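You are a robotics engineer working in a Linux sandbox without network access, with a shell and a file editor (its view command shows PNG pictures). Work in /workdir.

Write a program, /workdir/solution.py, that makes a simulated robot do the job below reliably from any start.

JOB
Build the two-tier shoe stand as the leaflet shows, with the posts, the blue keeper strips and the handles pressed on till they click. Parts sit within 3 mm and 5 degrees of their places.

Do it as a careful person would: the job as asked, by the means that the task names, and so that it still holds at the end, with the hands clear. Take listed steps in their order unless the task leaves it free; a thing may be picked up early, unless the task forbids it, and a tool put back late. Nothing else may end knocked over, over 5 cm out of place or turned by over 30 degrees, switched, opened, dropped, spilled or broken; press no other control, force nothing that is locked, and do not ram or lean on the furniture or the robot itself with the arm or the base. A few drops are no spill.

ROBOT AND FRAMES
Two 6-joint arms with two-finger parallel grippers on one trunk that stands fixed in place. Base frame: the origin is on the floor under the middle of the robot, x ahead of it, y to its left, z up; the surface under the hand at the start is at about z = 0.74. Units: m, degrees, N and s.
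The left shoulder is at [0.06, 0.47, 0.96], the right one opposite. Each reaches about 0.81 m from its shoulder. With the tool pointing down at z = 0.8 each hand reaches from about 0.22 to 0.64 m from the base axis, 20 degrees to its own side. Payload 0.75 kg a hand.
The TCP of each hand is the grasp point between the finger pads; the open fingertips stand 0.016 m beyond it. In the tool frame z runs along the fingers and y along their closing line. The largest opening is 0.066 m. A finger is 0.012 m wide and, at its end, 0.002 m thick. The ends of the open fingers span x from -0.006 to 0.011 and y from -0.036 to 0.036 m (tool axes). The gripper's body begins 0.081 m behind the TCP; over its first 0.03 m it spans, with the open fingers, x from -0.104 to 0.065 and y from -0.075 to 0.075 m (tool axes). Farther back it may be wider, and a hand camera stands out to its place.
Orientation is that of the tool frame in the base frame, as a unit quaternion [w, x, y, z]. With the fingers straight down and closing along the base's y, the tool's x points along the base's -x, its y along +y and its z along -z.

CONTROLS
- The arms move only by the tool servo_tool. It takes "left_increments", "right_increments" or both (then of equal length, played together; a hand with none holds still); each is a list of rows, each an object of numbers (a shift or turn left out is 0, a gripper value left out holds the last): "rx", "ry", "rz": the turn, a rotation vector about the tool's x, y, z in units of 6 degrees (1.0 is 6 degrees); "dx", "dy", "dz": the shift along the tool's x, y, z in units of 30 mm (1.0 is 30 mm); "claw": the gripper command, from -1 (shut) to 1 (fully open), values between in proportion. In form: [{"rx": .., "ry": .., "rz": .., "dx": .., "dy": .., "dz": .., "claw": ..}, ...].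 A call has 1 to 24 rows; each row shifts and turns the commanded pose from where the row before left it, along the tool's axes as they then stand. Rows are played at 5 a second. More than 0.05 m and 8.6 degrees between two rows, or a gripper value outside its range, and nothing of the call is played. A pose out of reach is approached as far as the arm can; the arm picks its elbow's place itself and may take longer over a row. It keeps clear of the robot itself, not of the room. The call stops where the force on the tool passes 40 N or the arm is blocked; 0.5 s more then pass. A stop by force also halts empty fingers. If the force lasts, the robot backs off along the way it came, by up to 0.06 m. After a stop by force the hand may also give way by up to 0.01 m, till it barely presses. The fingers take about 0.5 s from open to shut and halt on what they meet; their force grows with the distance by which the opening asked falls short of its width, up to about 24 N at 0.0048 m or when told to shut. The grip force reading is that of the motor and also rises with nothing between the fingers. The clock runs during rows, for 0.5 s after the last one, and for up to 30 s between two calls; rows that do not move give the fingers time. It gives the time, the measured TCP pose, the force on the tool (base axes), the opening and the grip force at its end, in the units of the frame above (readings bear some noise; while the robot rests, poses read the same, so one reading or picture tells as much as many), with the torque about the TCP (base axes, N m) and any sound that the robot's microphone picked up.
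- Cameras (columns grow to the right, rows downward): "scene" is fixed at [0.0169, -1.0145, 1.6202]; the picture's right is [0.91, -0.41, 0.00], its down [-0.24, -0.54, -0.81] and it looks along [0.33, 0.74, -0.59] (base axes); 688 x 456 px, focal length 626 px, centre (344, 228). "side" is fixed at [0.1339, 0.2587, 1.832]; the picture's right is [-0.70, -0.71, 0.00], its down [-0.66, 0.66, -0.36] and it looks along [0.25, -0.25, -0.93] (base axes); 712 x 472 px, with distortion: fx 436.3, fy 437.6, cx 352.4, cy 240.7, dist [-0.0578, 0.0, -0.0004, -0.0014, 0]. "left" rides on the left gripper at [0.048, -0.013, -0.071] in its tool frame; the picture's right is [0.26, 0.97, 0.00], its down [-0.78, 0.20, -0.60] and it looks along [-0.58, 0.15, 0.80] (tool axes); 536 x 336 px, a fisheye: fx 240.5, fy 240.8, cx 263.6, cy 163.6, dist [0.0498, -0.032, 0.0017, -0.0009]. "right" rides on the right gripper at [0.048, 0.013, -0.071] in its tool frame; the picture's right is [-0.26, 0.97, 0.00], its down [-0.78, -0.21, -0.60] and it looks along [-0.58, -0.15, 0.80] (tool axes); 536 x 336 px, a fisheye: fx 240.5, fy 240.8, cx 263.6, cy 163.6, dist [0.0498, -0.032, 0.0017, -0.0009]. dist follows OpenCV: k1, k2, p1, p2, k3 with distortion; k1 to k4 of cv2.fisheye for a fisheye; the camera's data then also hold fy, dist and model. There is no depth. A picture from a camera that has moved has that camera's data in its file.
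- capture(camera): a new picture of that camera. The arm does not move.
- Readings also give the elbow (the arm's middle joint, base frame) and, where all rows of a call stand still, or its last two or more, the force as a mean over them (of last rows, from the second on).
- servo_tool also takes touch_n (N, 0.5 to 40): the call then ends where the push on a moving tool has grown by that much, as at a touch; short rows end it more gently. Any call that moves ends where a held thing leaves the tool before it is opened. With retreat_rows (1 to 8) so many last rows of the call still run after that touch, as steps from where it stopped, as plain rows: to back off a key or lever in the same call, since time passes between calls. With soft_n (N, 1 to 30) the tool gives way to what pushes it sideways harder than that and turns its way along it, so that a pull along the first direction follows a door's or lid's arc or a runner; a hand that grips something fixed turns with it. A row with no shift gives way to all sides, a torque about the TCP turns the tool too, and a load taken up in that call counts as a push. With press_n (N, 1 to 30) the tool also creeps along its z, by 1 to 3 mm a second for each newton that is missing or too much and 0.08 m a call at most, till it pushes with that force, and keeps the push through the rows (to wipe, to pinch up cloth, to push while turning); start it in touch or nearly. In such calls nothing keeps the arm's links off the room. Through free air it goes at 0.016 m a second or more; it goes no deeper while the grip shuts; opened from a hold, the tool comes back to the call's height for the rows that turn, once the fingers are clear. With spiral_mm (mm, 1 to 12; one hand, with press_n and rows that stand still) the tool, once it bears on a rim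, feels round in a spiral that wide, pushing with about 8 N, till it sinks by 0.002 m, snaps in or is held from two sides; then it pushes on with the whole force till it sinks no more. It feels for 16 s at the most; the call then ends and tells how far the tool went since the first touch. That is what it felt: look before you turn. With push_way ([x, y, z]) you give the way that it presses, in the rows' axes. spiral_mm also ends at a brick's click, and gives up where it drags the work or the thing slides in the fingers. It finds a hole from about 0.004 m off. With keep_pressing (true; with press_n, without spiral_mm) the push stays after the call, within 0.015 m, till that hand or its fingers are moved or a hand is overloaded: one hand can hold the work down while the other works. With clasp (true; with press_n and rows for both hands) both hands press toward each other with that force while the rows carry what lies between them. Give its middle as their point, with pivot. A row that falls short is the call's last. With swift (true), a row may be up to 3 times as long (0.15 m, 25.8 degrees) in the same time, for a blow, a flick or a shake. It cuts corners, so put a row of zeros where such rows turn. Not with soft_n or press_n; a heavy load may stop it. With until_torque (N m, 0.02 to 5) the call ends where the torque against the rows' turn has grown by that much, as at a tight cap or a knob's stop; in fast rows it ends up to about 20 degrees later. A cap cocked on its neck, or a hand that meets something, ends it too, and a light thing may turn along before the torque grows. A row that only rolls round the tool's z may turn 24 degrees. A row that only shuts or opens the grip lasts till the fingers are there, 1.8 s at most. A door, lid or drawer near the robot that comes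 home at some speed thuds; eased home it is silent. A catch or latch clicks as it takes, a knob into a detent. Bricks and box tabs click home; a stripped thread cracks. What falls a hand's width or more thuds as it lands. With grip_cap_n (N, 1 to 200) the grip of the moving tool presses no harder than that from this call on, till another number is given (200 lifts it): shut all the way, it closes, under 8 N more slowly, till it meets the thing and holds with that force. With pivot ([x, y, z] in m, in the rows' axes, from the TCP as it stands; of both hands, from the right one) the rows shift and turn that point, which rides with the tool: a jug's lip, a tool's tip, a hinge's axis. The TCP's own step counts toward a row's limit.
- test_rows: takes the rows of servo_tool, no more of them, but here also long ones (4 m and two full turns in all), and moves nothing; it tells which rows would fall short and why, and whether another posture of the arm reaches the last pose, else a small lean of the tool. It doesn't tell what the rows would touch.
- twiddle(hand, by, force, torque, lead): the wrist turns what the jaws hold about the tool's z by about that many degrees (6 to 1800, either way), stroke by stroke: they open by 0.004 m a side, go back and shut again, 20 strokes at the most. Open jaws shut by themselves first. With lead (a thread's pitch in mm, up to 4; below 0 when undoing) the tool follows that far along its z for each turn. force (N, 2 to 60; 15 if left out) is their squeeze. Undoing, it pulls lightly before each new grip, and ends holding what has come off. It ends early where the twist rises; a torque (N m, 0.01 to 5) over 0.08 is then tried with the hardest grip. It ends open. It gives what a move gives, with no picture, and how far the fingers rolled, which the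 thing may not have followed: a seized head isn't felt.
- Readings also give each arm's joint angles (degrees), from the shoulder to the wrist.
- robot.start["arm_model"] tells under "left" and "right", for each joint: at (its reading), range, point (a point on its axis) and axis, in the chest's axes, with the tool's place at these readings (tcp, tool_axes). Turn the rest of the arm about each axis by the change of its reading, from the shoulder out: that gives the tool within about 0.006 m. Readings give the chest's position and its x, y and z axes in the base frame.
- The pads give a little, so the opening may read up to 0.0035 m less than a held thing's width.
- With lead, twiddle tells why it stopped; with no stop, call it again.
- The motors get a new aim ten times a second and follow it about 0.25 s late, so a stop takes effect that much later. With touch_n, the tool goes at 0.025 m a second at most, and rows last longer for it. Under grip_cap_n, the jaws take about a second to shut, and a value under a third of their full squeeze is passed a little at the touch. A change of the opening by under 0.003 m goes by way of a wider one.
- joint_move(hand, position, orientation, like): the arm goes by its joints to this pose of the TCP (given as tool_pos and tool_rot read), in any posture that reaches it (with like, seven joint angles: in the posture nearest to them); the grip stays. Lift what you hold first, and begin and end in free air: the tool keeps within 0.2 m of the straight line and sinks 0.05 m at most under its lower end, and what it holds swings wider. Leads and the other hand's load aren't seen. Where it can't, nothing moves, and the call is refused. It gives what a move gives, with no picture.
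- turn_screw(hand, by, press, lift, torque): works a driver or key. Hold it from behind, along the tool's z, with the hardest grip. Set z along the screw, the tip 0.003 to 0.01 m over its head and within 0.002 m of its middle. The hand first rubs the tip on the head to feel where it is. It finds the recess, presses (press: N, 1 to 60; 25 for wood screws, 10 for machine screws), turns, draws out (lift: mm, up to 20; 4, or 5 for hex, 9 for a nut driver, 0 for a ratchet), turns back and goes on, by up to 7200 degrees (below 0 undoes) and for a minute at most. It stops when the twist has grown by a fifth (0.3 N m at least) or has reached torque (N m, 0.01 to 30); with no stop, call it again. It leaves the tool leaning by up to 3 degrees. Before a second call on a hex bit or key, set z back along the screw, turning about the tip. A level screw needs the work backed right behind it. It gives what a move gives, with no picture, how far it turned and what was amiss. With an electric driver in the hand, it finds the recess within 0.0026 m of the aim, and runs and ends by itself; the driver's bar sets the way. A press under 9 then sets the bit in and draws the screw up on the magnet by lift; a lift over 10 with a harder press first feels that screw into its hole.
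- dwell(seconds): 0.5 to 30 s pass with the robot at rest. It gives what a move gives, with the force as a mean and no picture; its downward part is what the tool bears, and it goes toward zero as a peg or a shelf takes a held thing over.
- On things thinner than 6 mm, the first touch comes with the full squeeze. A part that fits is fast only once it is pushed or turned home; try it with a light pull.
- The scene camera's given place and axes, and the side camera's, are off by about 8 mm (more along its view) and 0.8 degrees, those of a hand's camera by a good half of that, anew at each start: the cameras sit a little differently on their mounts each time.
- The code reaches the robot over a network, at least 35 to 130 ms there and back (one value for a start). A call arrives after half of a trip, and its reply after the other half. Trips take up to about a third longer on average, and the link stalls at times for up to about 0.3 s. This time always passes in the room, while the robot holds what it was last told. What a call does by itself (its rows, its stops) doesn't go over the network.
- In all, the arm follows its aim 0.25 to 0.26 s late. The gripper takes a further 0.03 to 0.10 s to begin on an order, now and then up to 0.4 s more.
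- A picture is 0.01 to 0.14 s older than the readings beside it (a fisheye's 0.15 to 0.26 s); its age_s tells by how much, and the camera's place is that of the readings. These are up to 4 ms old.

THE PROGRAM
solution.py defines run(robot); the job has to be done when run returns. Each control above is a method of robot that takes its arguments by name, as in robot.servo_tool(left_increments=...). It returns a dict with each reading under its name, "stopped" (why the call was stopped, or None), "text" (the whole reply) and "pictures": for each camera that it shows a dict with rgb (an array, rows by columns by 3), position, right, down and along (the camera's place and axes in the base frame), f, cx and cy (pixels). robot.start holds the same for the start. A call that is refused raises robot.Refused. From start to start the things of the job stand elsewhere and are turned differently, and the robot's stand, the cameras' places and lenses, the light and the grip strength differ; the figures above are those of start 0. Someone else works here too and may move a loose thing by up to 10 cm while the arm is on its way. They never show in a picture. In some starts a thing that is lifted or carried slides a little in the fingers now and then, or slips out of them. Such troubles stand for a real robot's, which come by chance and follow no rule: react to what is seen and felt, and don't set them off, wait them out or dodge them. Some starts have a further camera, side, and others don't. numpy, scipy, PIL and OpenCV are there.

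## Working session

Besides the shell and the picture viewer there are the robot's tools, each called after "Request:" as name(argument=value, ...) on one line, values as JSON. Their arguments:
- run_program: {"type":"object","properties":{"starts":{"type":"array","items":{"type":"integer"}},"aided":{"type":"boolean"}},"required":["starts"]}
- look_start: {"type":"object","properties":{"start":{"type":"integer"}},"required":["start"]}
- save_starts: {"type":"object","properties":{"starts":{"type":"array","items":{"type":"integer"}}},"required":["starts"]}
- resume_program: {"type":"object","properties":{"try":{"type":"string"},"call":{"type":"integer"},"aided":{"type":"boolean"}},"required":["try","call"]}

Start 0 reads:
time_s: 0.0
left_tool_pos: [0.3749, 0.1865, 1.0175]
left_tool_rot: [-0.004, 0.0, 1.0, 0.004]
left_contact_force: [0.4, -0.1, 0.1]
left_moment: [0.0, 0.0, -0.04]
left_grip_width: 0.066
left_finger_force: 0.2
left_joint angles: [42.1, 13.4, 0.0, 80.6, -0.1, 86.8, 42.0]
left_elbow: [0.1539, 0.3851, 1.2378]
right_tool_pos: [0.3361, -0.1116, 1.0293]
right_tool_rot: [-0.004, -0.001, 1.0, -0.006]
right_contact_force: [-0.4, -0.4, -0.2]
right_moment: [0.04, -0.04, 0.02]
right_grip_width: 0.066
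right_finger_force: 0.2
right_joint angles: [52.4, 19.3, 0.0, 69.7, 0.0, 91.9, 52.3]
right_elbow: [0.1551, -0.347, 1.2239]
chest position: [-0.0001, -0.0001, 0.96]
chest axes: [[1.0, 0.0004, 0.0], [-0.0004, 1.0, 0.0], [0.0, 0.0, 1.0]]
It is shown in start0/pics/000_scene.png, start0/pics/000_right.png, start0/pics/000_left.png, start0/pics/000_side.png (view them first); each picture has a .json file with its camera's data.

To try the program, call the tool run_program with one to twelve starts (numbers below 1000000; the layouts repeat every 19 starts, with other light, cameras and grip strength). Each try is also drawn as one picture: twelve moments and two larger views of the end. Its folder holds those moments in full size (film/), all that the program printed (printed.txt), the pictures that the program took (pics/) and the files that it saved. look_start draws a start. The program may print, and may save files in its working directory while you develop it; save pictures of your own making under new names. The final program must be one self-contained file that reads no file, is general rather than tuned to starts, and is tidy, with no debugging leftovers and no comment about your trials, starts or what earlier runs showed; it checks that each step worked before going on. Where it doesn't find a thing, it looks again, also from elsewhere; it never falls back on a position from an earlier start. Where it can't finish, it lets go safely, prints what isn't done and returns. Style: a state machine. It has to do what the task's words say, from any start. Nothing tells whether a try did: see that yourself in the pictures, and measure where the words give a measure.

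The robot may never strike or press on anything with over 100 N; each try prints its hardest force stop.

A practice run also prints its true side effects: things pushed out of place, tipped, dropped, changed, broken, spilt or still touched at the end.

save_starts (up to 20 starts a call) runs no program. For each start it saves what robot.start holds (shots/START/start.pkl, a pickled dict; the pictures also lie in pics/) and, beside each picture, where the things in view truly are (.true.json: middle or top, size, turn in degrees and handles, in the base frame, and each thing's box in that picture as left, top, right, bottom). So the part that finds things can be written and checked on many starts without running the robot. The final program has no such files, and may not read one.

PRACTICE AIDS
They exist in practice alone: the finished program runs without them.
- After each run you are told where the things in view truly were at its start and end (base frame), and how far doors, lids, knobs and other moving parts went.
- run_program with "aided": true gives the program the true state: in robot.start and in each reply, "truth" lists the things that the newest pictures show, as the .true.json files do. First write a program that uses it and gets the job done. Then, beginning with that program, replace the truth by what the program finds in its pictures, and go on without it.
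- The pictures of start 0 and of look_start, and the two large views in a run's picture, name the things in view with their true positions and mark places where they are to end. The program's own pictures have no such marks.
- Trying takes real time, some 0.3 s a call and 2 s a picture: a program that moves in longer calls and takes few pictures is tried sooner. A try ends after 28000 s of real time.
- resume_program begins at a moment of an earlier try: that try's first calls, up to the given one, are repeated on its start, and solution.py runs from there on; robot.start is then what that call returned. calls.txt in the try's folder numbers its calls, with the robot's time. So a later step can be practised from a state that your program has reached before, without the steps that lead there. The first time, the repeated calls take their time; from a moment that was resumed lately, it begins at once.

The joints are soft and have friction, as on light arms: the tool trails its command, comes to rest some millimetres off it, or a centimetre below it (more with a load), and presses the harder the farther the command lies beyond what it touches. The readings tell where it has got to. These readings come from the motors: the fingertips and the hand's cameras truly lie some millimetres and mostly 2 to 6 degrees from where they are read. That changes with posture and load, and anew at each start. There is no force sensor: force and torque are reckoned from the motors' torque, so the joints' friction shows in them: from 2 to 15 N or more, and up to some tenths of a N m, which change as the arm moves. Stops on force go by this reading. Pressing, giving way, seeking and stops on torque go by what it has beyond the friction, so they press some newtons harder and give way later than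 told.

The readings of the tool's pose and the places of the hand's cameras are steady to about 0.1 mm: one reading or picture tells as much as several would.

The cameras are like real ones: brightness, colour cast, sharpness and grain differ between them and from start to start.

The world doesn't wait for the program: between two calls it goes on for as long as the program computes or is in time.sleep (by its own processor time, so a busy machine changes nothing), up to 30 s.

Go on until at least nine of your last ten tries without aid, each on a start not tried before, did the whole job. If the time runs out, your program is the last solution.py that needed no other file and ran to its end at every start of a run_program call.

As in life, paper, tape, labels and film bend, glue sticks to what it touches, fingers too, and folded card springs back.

```bash
cd /workdir; ls -laR . | head -50; cat start0/pics/*.json; nproc; free -g; python3 -V; python3 -c "import cv2, scipy, numpy; print(cv2.__version__, scipy.__version__, numpy.__version__)"; pip list 2>/dev/null
```

```text
.:
total 16
drwxr-xr-x  4 agent agent 4096 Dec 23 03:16 .
drwxr-xr-x 22 root  root  4096 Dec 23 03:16 ..
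drwxr-xr-x  2 agent agent 4096 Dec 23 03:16 pics
drwxr-xr-x  3 agent agent 4096 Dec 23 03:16 start0

./pics:
total 8
drwxr-xr-x 2 agent agent 4096 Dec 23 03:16 .
drwxr-xr-x 4 agent agent 4096 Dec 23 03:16 ..

./start0:
total 12
drwxr-xr-x 3 agent agent 4096 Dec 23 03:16 .
drwxr-xr-x 4 agent agent 4096 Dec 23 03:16 ..
drwxr-xr-x 2 agent agent 4096 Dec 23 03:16 pics

./start0/pics:
total 1412
drwxr-xr-x 2 agent agent   4096 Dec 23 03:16 .
drwxr-xr-x 3 agent agent   4096 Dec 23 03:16 ..
-rw-r--r-- 1 agent agent    273 Jan  1  1970 000_left.json
-rw-r--r-- 1 agent agent 283153 Jan  1  1970 000_left.png
-rw-r--r-- 1 agent agent    276 Jan  1  1970 000_right.json
-rw-r--r-- 1 agent agent 240274 Jan  1  1970 000_right.png
-rw-r--r-- 1 agent agent    199 Jan  1  1970 000_scene.json
-rw-r--r-- 1 agent agent 421484 Jan  1  1970 000_scene.png
-rw-r--r-- 1 agent agent    273 Jan  1  1970 000_side.json
-rw-r--r-- 1 agent agent 470694 Jan  1  1970 000_side.png
{"position": [0.327, 0.1726, 1.0884], "right": [-0.2546, 0.9669, 0.0132], "down": [0.7804, 0.1974, 0.5933], "along": [0.5711, 0.1614, -0.8048], "f": 240.5, "cx": 263.6, "cy": 163.6, "fy": 240.8, "dist": [0.0498, -0.032, 0.0017, -0.0009], "model": "fisheye", "age_s": 0.203}{"position": [0.2886, -0.0979, 1.1007], "right": [0.2542, 0.9671, -0.0113], "down": [0.7809, -0.1983, 0.5924], "along": [0.5706, -0.1594, -0.8056], "f": 240.5, "cx": 263.6, "cy": 163.6, "fy": 240.8, "dist": [0.0498, -0.032, 0.0017, -0.0009], "model": "fisheye", "age_s": 0.18}{"position": [0.0169, -1.0145, 1.6202], "right": [0.9122, -0.4097, 0.0], "down": [-0.2418, -0.5385, -0.8072], "along": [0.3307, 0.7364, -0.5903], "f": 626.4, "cx": 344.0, "cy": 228.0, "age_s": 0.108}{"position": [0.1339, 0.2587, 1.832], "right": [-0.7028, -0.7114, 0.0], "down": [-0.6642, 0.6562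, -0.358], "along": [0.2547, -0.2516, -0.9337], "f": 436.3, "cx": 352.4, "cy": 240.7, "fy": 437.6, "dist": [-0.0578, 0.0, -0.0004, -0.0014, 0], "model": "radial", "age_s": 0.12}2
               total        used        free      shared  buff/cache   available
Mem:               3           0           3           0           0           3
Swap:              0           0           0
Python 3.13.15
4.12.0 1.16.1 2.3.5
```

View /workdir/start0/pics/000_scene.png

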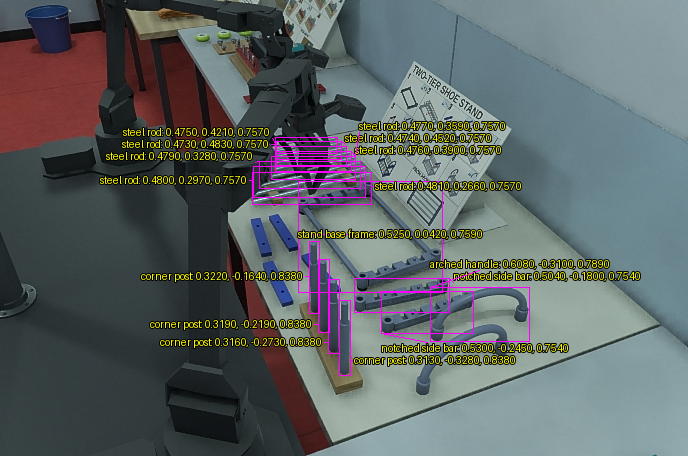

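View /workdir/start0/pics/000_side.png

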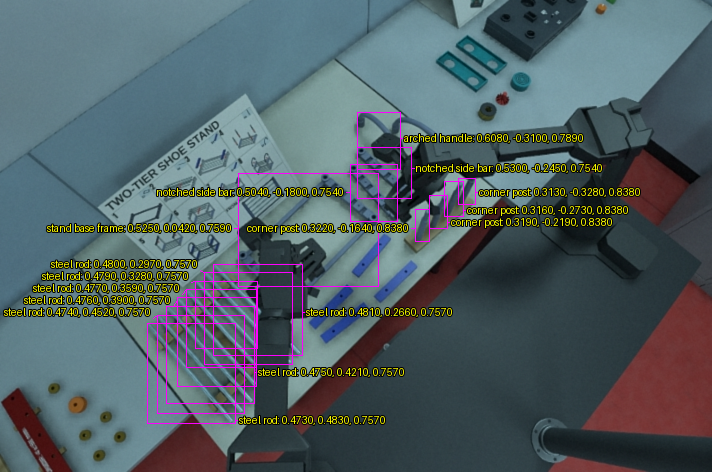

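View /workdir/start0/pics/000_left.png

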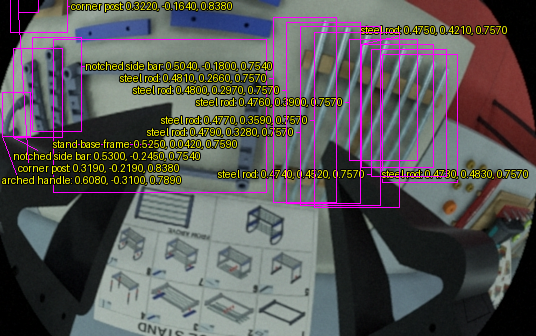

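View /workdir/start0/pics/000_right.png

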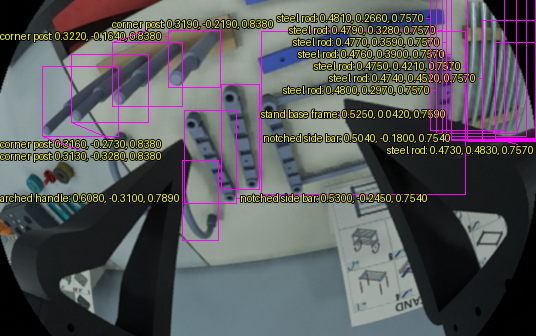

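Request:
save_starts(starts=[0,1,2,3,4,5,6,7,8,9,10,11,12,13,14,15,16,17,18])

```text
shots/0: start.pkl, pics/000_scene.true.json, pics/000_right.true.json, pics/000_left.true.json, pics/000_side.true.json
shots/1: start.pkl, pics/000_scene.true.json, pics/000_right.true.json, pics/000_left.true.json, pics/000_side.true.json
shots/2: start.pkl, pics/000_scene.true.json, pics/000_right.true.json, pics/000_left.true.json, pics/000_side.true.json
shots/3: start.pkl, pics/000_scene.true.json, pics/000_right.true.json, pics/000_left.true.json, pics/000_side.true.json
shots/4: start.pkl, pics/000_scene.true.json, pics/000_right.true.json, pics/000_left.true.json, pics/000_side.true.json
shots/5: start.pkl, pics/000_scene.true.json, pics/000_right.true.json, pics/000_left.true.json, pics/000_side.true.json
shots/6: start.pkl, pics/000_scene.true.json, pics/000_right.true.json, pics/000_left.true.json, pics/000_side.true.json
shots/7: start.pkl, pics/000_scene.true.json, pics/000_right.true.json, pics/000_left.true.json, pics/000_side.true.json
shots/8: start.pkl, pics/000_scene.true.json, pics/000_right.true.json, pics/000_left.true.json, pics/000_side.true.json
shots/9: start.pkl, pics/000_scene.true.json, pics/000_right.true.json, pics/000_left.true.json, pics/000_side.true.json
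shots/10: start.pkl, pics/000_scene.true.json, pics/000_right.true.json, pics/000_left.true.json, pics/000_side.true.json
shots/11: start.pkl, pics/000_scene.true.json, pics/000_right.true.json, pics/000_left.true.json, pics/000_side.true.json
shots/12: start.pkl, pics/000_scene.true.json, pics/000_right.true.json, pics/000_left.true.json, pics/000_side.true.json
shots/13: start.pkl, pics/000_scene.true.json, pics/000_right.true.json, pics/000_left.true.json, pics/000_side.true.json
shots/14: start.pkl, pics/000_scene.true.json, pics/000_right.true.json, pics/000_left.true.json, pics/000_side.true.json
shots/15: start.pkl, pics/000_scene.true.json, pics/000_right.true.json, pics/000_left.true.json, pics/000_side.true.json
shots/16: start.pkl, pics/000_scene.true.json, pics/000_right.true.json, pics/000_left.true.json, pics/000_side.true.json
shots/17: start.pkl, pics/000_scene.true.json, pics/000_right.true.json, pics/000_left.true.json, pics/000_side.true.json
shots/18: start.pkl, pics/000_scene.true.json, pics/000_right.true.json, pics/000_left.true.json, pics/000_side.true.json
```

```bash
cd /workdir; ls shots/0/pics; cat shots/0/pics/000_scene.true.json; echo; python3 -c "
import pickle
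d=pickle.load(open('shots/0/start.pkl','rb'))
for k,v in d.items():
    if k=='pictures':
        for c,p in v.items(): print(c,{a:(b if a!='rgb' else b.shape) for a,b in p.items()})
    else: print(k,':',v)
"
```

```text
000_left.json
000_left.png
000_left.true.json
000_right.json
000_right.png
000_right.true.json
000_scene.json
000_scene.png
000_scene.true.json
000_side.json
000_side.png
000_side.true.json
{"time_s": 0.0, "things": [{"name": "stand base frame", "centre": [0.525, 0.042, 0.759], "size": [0.334, 0.204, 0.038], "yaw": -87.0, "tilt": 0, "foot_top_z": [0.74, 0.778], "box": [298, 181, 442, 292]}, {"name": "steel rod", "centre": [0.473, 0.483, 0.757], "size": [0.324, 0.01, 0.01], "yaw": 2.0, "tilt": 11, "foot_top_z": [0.751, 0.763], "box": [275, 137, 337, 153]}, {"name": "steel rod", "centre": [0.474, 0.452, 0.757], "size": [0.324, 0.01, 0.01], "yaw": 2.0, "tilt": 11, "foot_top_z": [0.751, 0.763], "box": [276, 141, 341, 159]}, {"name": "steel rod", "centre": [0.475, 0.421, 0.757], "size": [0.324, 0.01, 0.01], "yaw": 2.0, "tilt": 11, "foot_top_z": [0.751, 0.763], "box": [276, 146, 346, 165]}, {"name": "steel rod", "centre": [0.476, 0.39, 0.757], "size": [0.324, 0.01, 0.01], "yaw": 2.0, "tilt": 11, "foot_top_z": [0.751, 0.763], "box": [275, 151, 351, 171]}, {"name": "steel rod", "centre": [0.477, 0.359, 0.757], "size": [0.324, 0.01, 0.01], "yaw": 2.0, "tilt": 11, "foot_top_z": [0.751, 0.763], "box": [271, 156, 355, 179]}, {"name": "steel rod", "centre": [0.479, 0.328, 0.757], "size": [0.324, 0.01, 0.01], "yaw": 2.0, "tilt": 11, "foot_top_z": [0.751, 0.763], "box": [259, 161, 360, 188]}, {"name": "steel rod", "centre": [0.48, 0.297, 0.757], "size": [0.324, 0.01, 0.01], "yaw": 2.0, "tilt": 11, "foot_top_z": [0.751, 0.763], "box": [253, 166, 365, 197]}, {"name": "steel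 rod", "centre": [0.481, 0.266, 0.757], "size": [0.324, 0.01, 0.01], "yaw": 2.0, "tilt": 11, "foot_top_z": [0.751, 0.763], "box": [252, 172, 371, 204]}, {"name": "notched side bar", "centre": [0.504, -0.18, 0.754], "size": [0.024, 0.203, 0.028], "yaw": -96.0, "tilt": 0, "foot_top_z": [0.74, 0.768], "box": [354, 278, 449, 312]}, {"name": "notched side bar", "centre": [0.53, -0.245, 0.754], "size": [0.024, 0.203, 0.028], "yaw": -90.0, "tilt": 0, "foot_top_z": [0.74, 0.768], "box": [381, 291, 473, 333]}, {"name": "corner post", "centre": [0.322, -0.164, 0.838], "size": [0.018, 0.018, 0.184], "yaw": 87.0, "tilt": 0, "foot_top_z": [0.746, 0.929], "box": [309, 241, 319, 313]}, {"name": "corner post", "centre": [0.319, -0.219, 0.838], "size": [0.018, 0.018, 0.184], "yaw": 87.0, "tilt": 0, "foot_top_z": [0.746, 0.929], "box": [318, 259, 329, 332]}, {"name": "corner post", "centre": [0.316, -0.273, 0.838], "size": [0.018, 0.018, 0.184], "yaw": 87.0, "tilt": 0, "foot_top_z": [0.746, 0.929], "box": [328, 279, 339, 353]}, {"name": "corner post", "centre": [0.313, -0.328, 0.838], "size": [0.018, 0.018, 0.184], "yaw": 87.0, "tilt": 0, "foot_top_z": [0.746, 0.929], "box": [339, 300, 350, 375]}, {"name": "arched handle", "centre": [0.608, -0.31, 0.789], "size": [0.024, 0.204, 0.099], "yaw": -97.0, "tilt": 0, "foot_top_z": [0.74, 0.839], "box": [430, 287, 529, 341]}]}
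stopped : None
text : time_s: 0.0
left_tool_pos: [0.3749, 0.1865, 1.0175]
left_tool_rot: [-0.004, 0.0, 1.0, 0.004]
left_contact_force: [0.4, -0.1, 0.1]
left_moment: [0.0, 0.0, -0.04]
left_grip_width: 0.066
left_finger_force: 0.2
left_joint angles: [42.1, 13.4, 0.0, 80.6, -0.1, 86.8, 42.0]
left_elbow: [0.1539, 0.3851, 1.2378]
right_tool_pos: [0.3361, -0.1116, 1.0293]
right_tool_rot: [-0.004, -0.001, 1.0, -0.006]
right_contact_force: [-0.4, -0.4, -0.2]
right_moment: [0.04, -0.04, 0.02]
right_grip_width: 0.066
right_finger_force: 0.2
right_joint angles: [52.4, 19.3, 0.0, 69.7, 0.0, 91.9, 52.3]
right_elbow: [0.1551, -0.347, 1.2239]
chest position: [-0.0001, -0.0001, 0.96]
chest axes: [[1.0, 0.0004, 0.0], [-0.0004, 1.0, 0.0], [0.0, 0.0, 1.0]]
time_s : 0.0
left_tool_pos : [0.3749, 0.1865, 1.0175]
left_tool_rot : [-0.004, 0.0, 1.0, 0.004]
left_contact_force : [0.4, -0.1, 0.1]
left_moment : [0.0, 0.0, -0.04]
left_grip_width : 0.066
left_finger_force : 0.2
left_joint angles : [42.1, 13.4, 0.0, 80.6, -0.1, 86.8, 42.0]
left_elbow : [0.1539, 0.3851, 1.2378]
right_tool_pos : [0.3361, -0.1116, 1.0293]
right_tool_rot : [-0.004, -0.001, 1.0, -0.006]
right_contact_force : [-0.4, -0.4, -0.2]
right_moment : [0.04, -0.04, 0.02]
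right_grip_width : 0.066
right_finger_force : 0.2
right_joint angles : [52.4, 19.3, 0.0, 69.7, 0.0, 91.9, 52.3]
right_elbow : [0.1551, -0.347, 1.2239]
chest position : [-0.0001, -0.0001, 0.96]
chest axes : [[1.0, 0.0004, 0.0], [-0.0004, 1.0, 0.0], [0.0, 0.0, 1.0]]
scene {'position': array([ 0.0169, -1.0145,  1.6202]), 'right': array([ 0.9122, -0.4097,  0.    ]), 'down': array([-0.2418, -0.5385, -0.8072]), 'along': array([ 0.3307,  0.7364, -0.5903]), 'f': 626.4, 'cx': 344.0, 'cy': 228.0, 'age_s': 0.108, 'rgb': (456, 688, 3)}
right {'position': array([ 0.2886, -0.0979,  1.1007]), 'right': array([ 0.2542,  0.9671, -0.0113]), 'down': array([ 0.7809, -0.1983,  0.5924]), 'along': array([ 0.5706, -0.1594, -0.8056]), 'f': 240.5, 'cx': 263.6, 'cy': 163.6, 'fy': 240.8, 'dist': array([ 0.0498, -0.032 ,  0.0017, -0.0009]), 'model': 'fisheye', 'age_s': 0.18, 'rgb': (336, 536, 3)}
left {'position': array([0.327 , 0.1726, 1.0884]), 'right': array([-0.2546,  0.9669,  0.0132]), 'down': array([0.7804, 0.1974, 0.5933]), 'along': array([ 0.5711,  0.1614, -0.8048]), 'f': 240.5, 'cx': 263.6, 'cy': 163.6, 'fy': 240.8, 'dist': array([ 0.0498, -0.032 ,  0.0017, -0.0009]), 'model': 'fisheye', 'age_s': 0.203, 'rgb': (336, 536, 3)}
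side {'position': array([0.1339, 0.2587, 1.832 ]), 'right': array([-0.7028, -0.7114,  0.    ]), 'down': array([-0.6642,  0.6562, -0.358 ]), 'along': array([ 0.2547, -0.2516, -0.9337]), 'f': 436.3, 'cx': 352.4, 'cy': 240.7, 'fy': 437.6, 'dist': array([-0.0578,  0.    , -0.0004, -0.0014,  0.    ]), 'model': 'radial', 'age_s': 0.12, 'rgb': (472, 712, 3)}
arm_model : {'left': {'at': [42.06, 13.37, 0.0, 80.61, -0.06, 86.76, 41.95], 'range': [[-175.0, 175.0], [-104.0, 70.0], [0.0, 0.0], [2.0, 178.0], [-175.0, 175.0], [-105.0, 126.0], [-175.0, 175.0]], 'point': [[0.06, 0.47, -0.048], [0.06, 0.47, 0.0], [0.06, 0.47, 0.0], [0.1545, 0.3847, 0.2781], [0.3027, 0.251, 0.2642], [0.3767, 0.1842, 0.2573], [0.3758, 0.1852, 0.1525]], 'axis': [[0.0, 0.0, -1.0], [0.6699, 0.7424, 0.0], [0.0, 0.0, 0.0], [0.6699, 0.7424, 0.0], [-0.7406, 0.6683, 0.0694], [0.67, 0.7424, 0.0011], [0.0089, -0.0095, 0.9999]], 'slides': [False, False, False, False, False, False, False], 'tcp': [0.375, 0.1861, 0.0575], 'tool_axes': [[-1.0, 0.0012, 0.0081], [0.0013, 1.0, 0.0095], [-0.0081, 0.0095, -0.9999]]}, 'right': {'at': [52.39, 19.28, 0.0, 69.69, 0.01, 91.89, 52.25], 'range': [[-175.0, 175.0], [-104.0, 70.0], [0.0, 0.0], [2.0, 178.0], [-175.0, 175.0], [-105.0, 126.0], [-175.0, 175.0]], 'point': [[0.06, -0.47, -0.0481], [0.06, -0.47, 0.0], [0.06, -0.47, 0.0], [0.1548, -0.347, 0.2635], [0.2768, -0.1886, 0.2672], [0.3378, -0.1094, 0.269], [0.3368, -0.1106, 0.1642]], 'axis': [[0.0, 0.0, 1.0], [-0.7921, 0.6103, 0.0], [0.0, 0.0, 0.0], [-0.7921, 0.6103, 0.0], [0.6102, 0.792, 0.0181], [-0.7921, 0.6103, 0.0002], [-0.0093, -0.0117, -0.9999]], 'slides': [False, False, False, False, False, False, False], 'tcp': [0.336, -0.1118, 0.0692], 'tool_axes': [[-1.0, -0.0015, 0.0085], [-0.0016, 0.9999, -0.0117], [-0.0085, -0.0117, -0.9999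]]}}
```

```bash
cd /workdir; mkdir -p v; python3 -c "
import cv2,numpy as np
im=cv2.imread('shots/0/pics/000_scene.png')
cv2.imwrite('v/a.png',cv2.resize(im[40:440,220:580],None,fx=4,fy=4,interpolation=cv2.INTER_CUBIC))
ims=[cv2.imread(f'shots/{i}/pics/000_scene.png') for i in range(19)]
print([i.shape for i in ims])
ims=[cv2.resize(i,(688,456)) for i in ims]
cv2.imwrite('v/b.png',np.vstack([np.hstack(ims[i*3+1:i*3+4]) for i in range(3)]))
cv2.imwrite('v/c.png',np.vstack([np.hstack(ims[i*3+10:i*3+13]) for i in range(3)]))
"
```

```text
[(456, 688, 3), (456, 688, 3), (456, 688, 3), (456, 688, 3), (456, 688, 3), (456, 688, 3), (456, 688, 3), (456, 688, 3), (456, 688, 3), (456, 688, 3), (456, 688, 3), (456, 688, 3), (456, 688, 3), (456, 688, 3), (456, 688, 3), (456, 688, 3), (456, 688, 3), (456, 688, 3), (456, 688, 3)]
```

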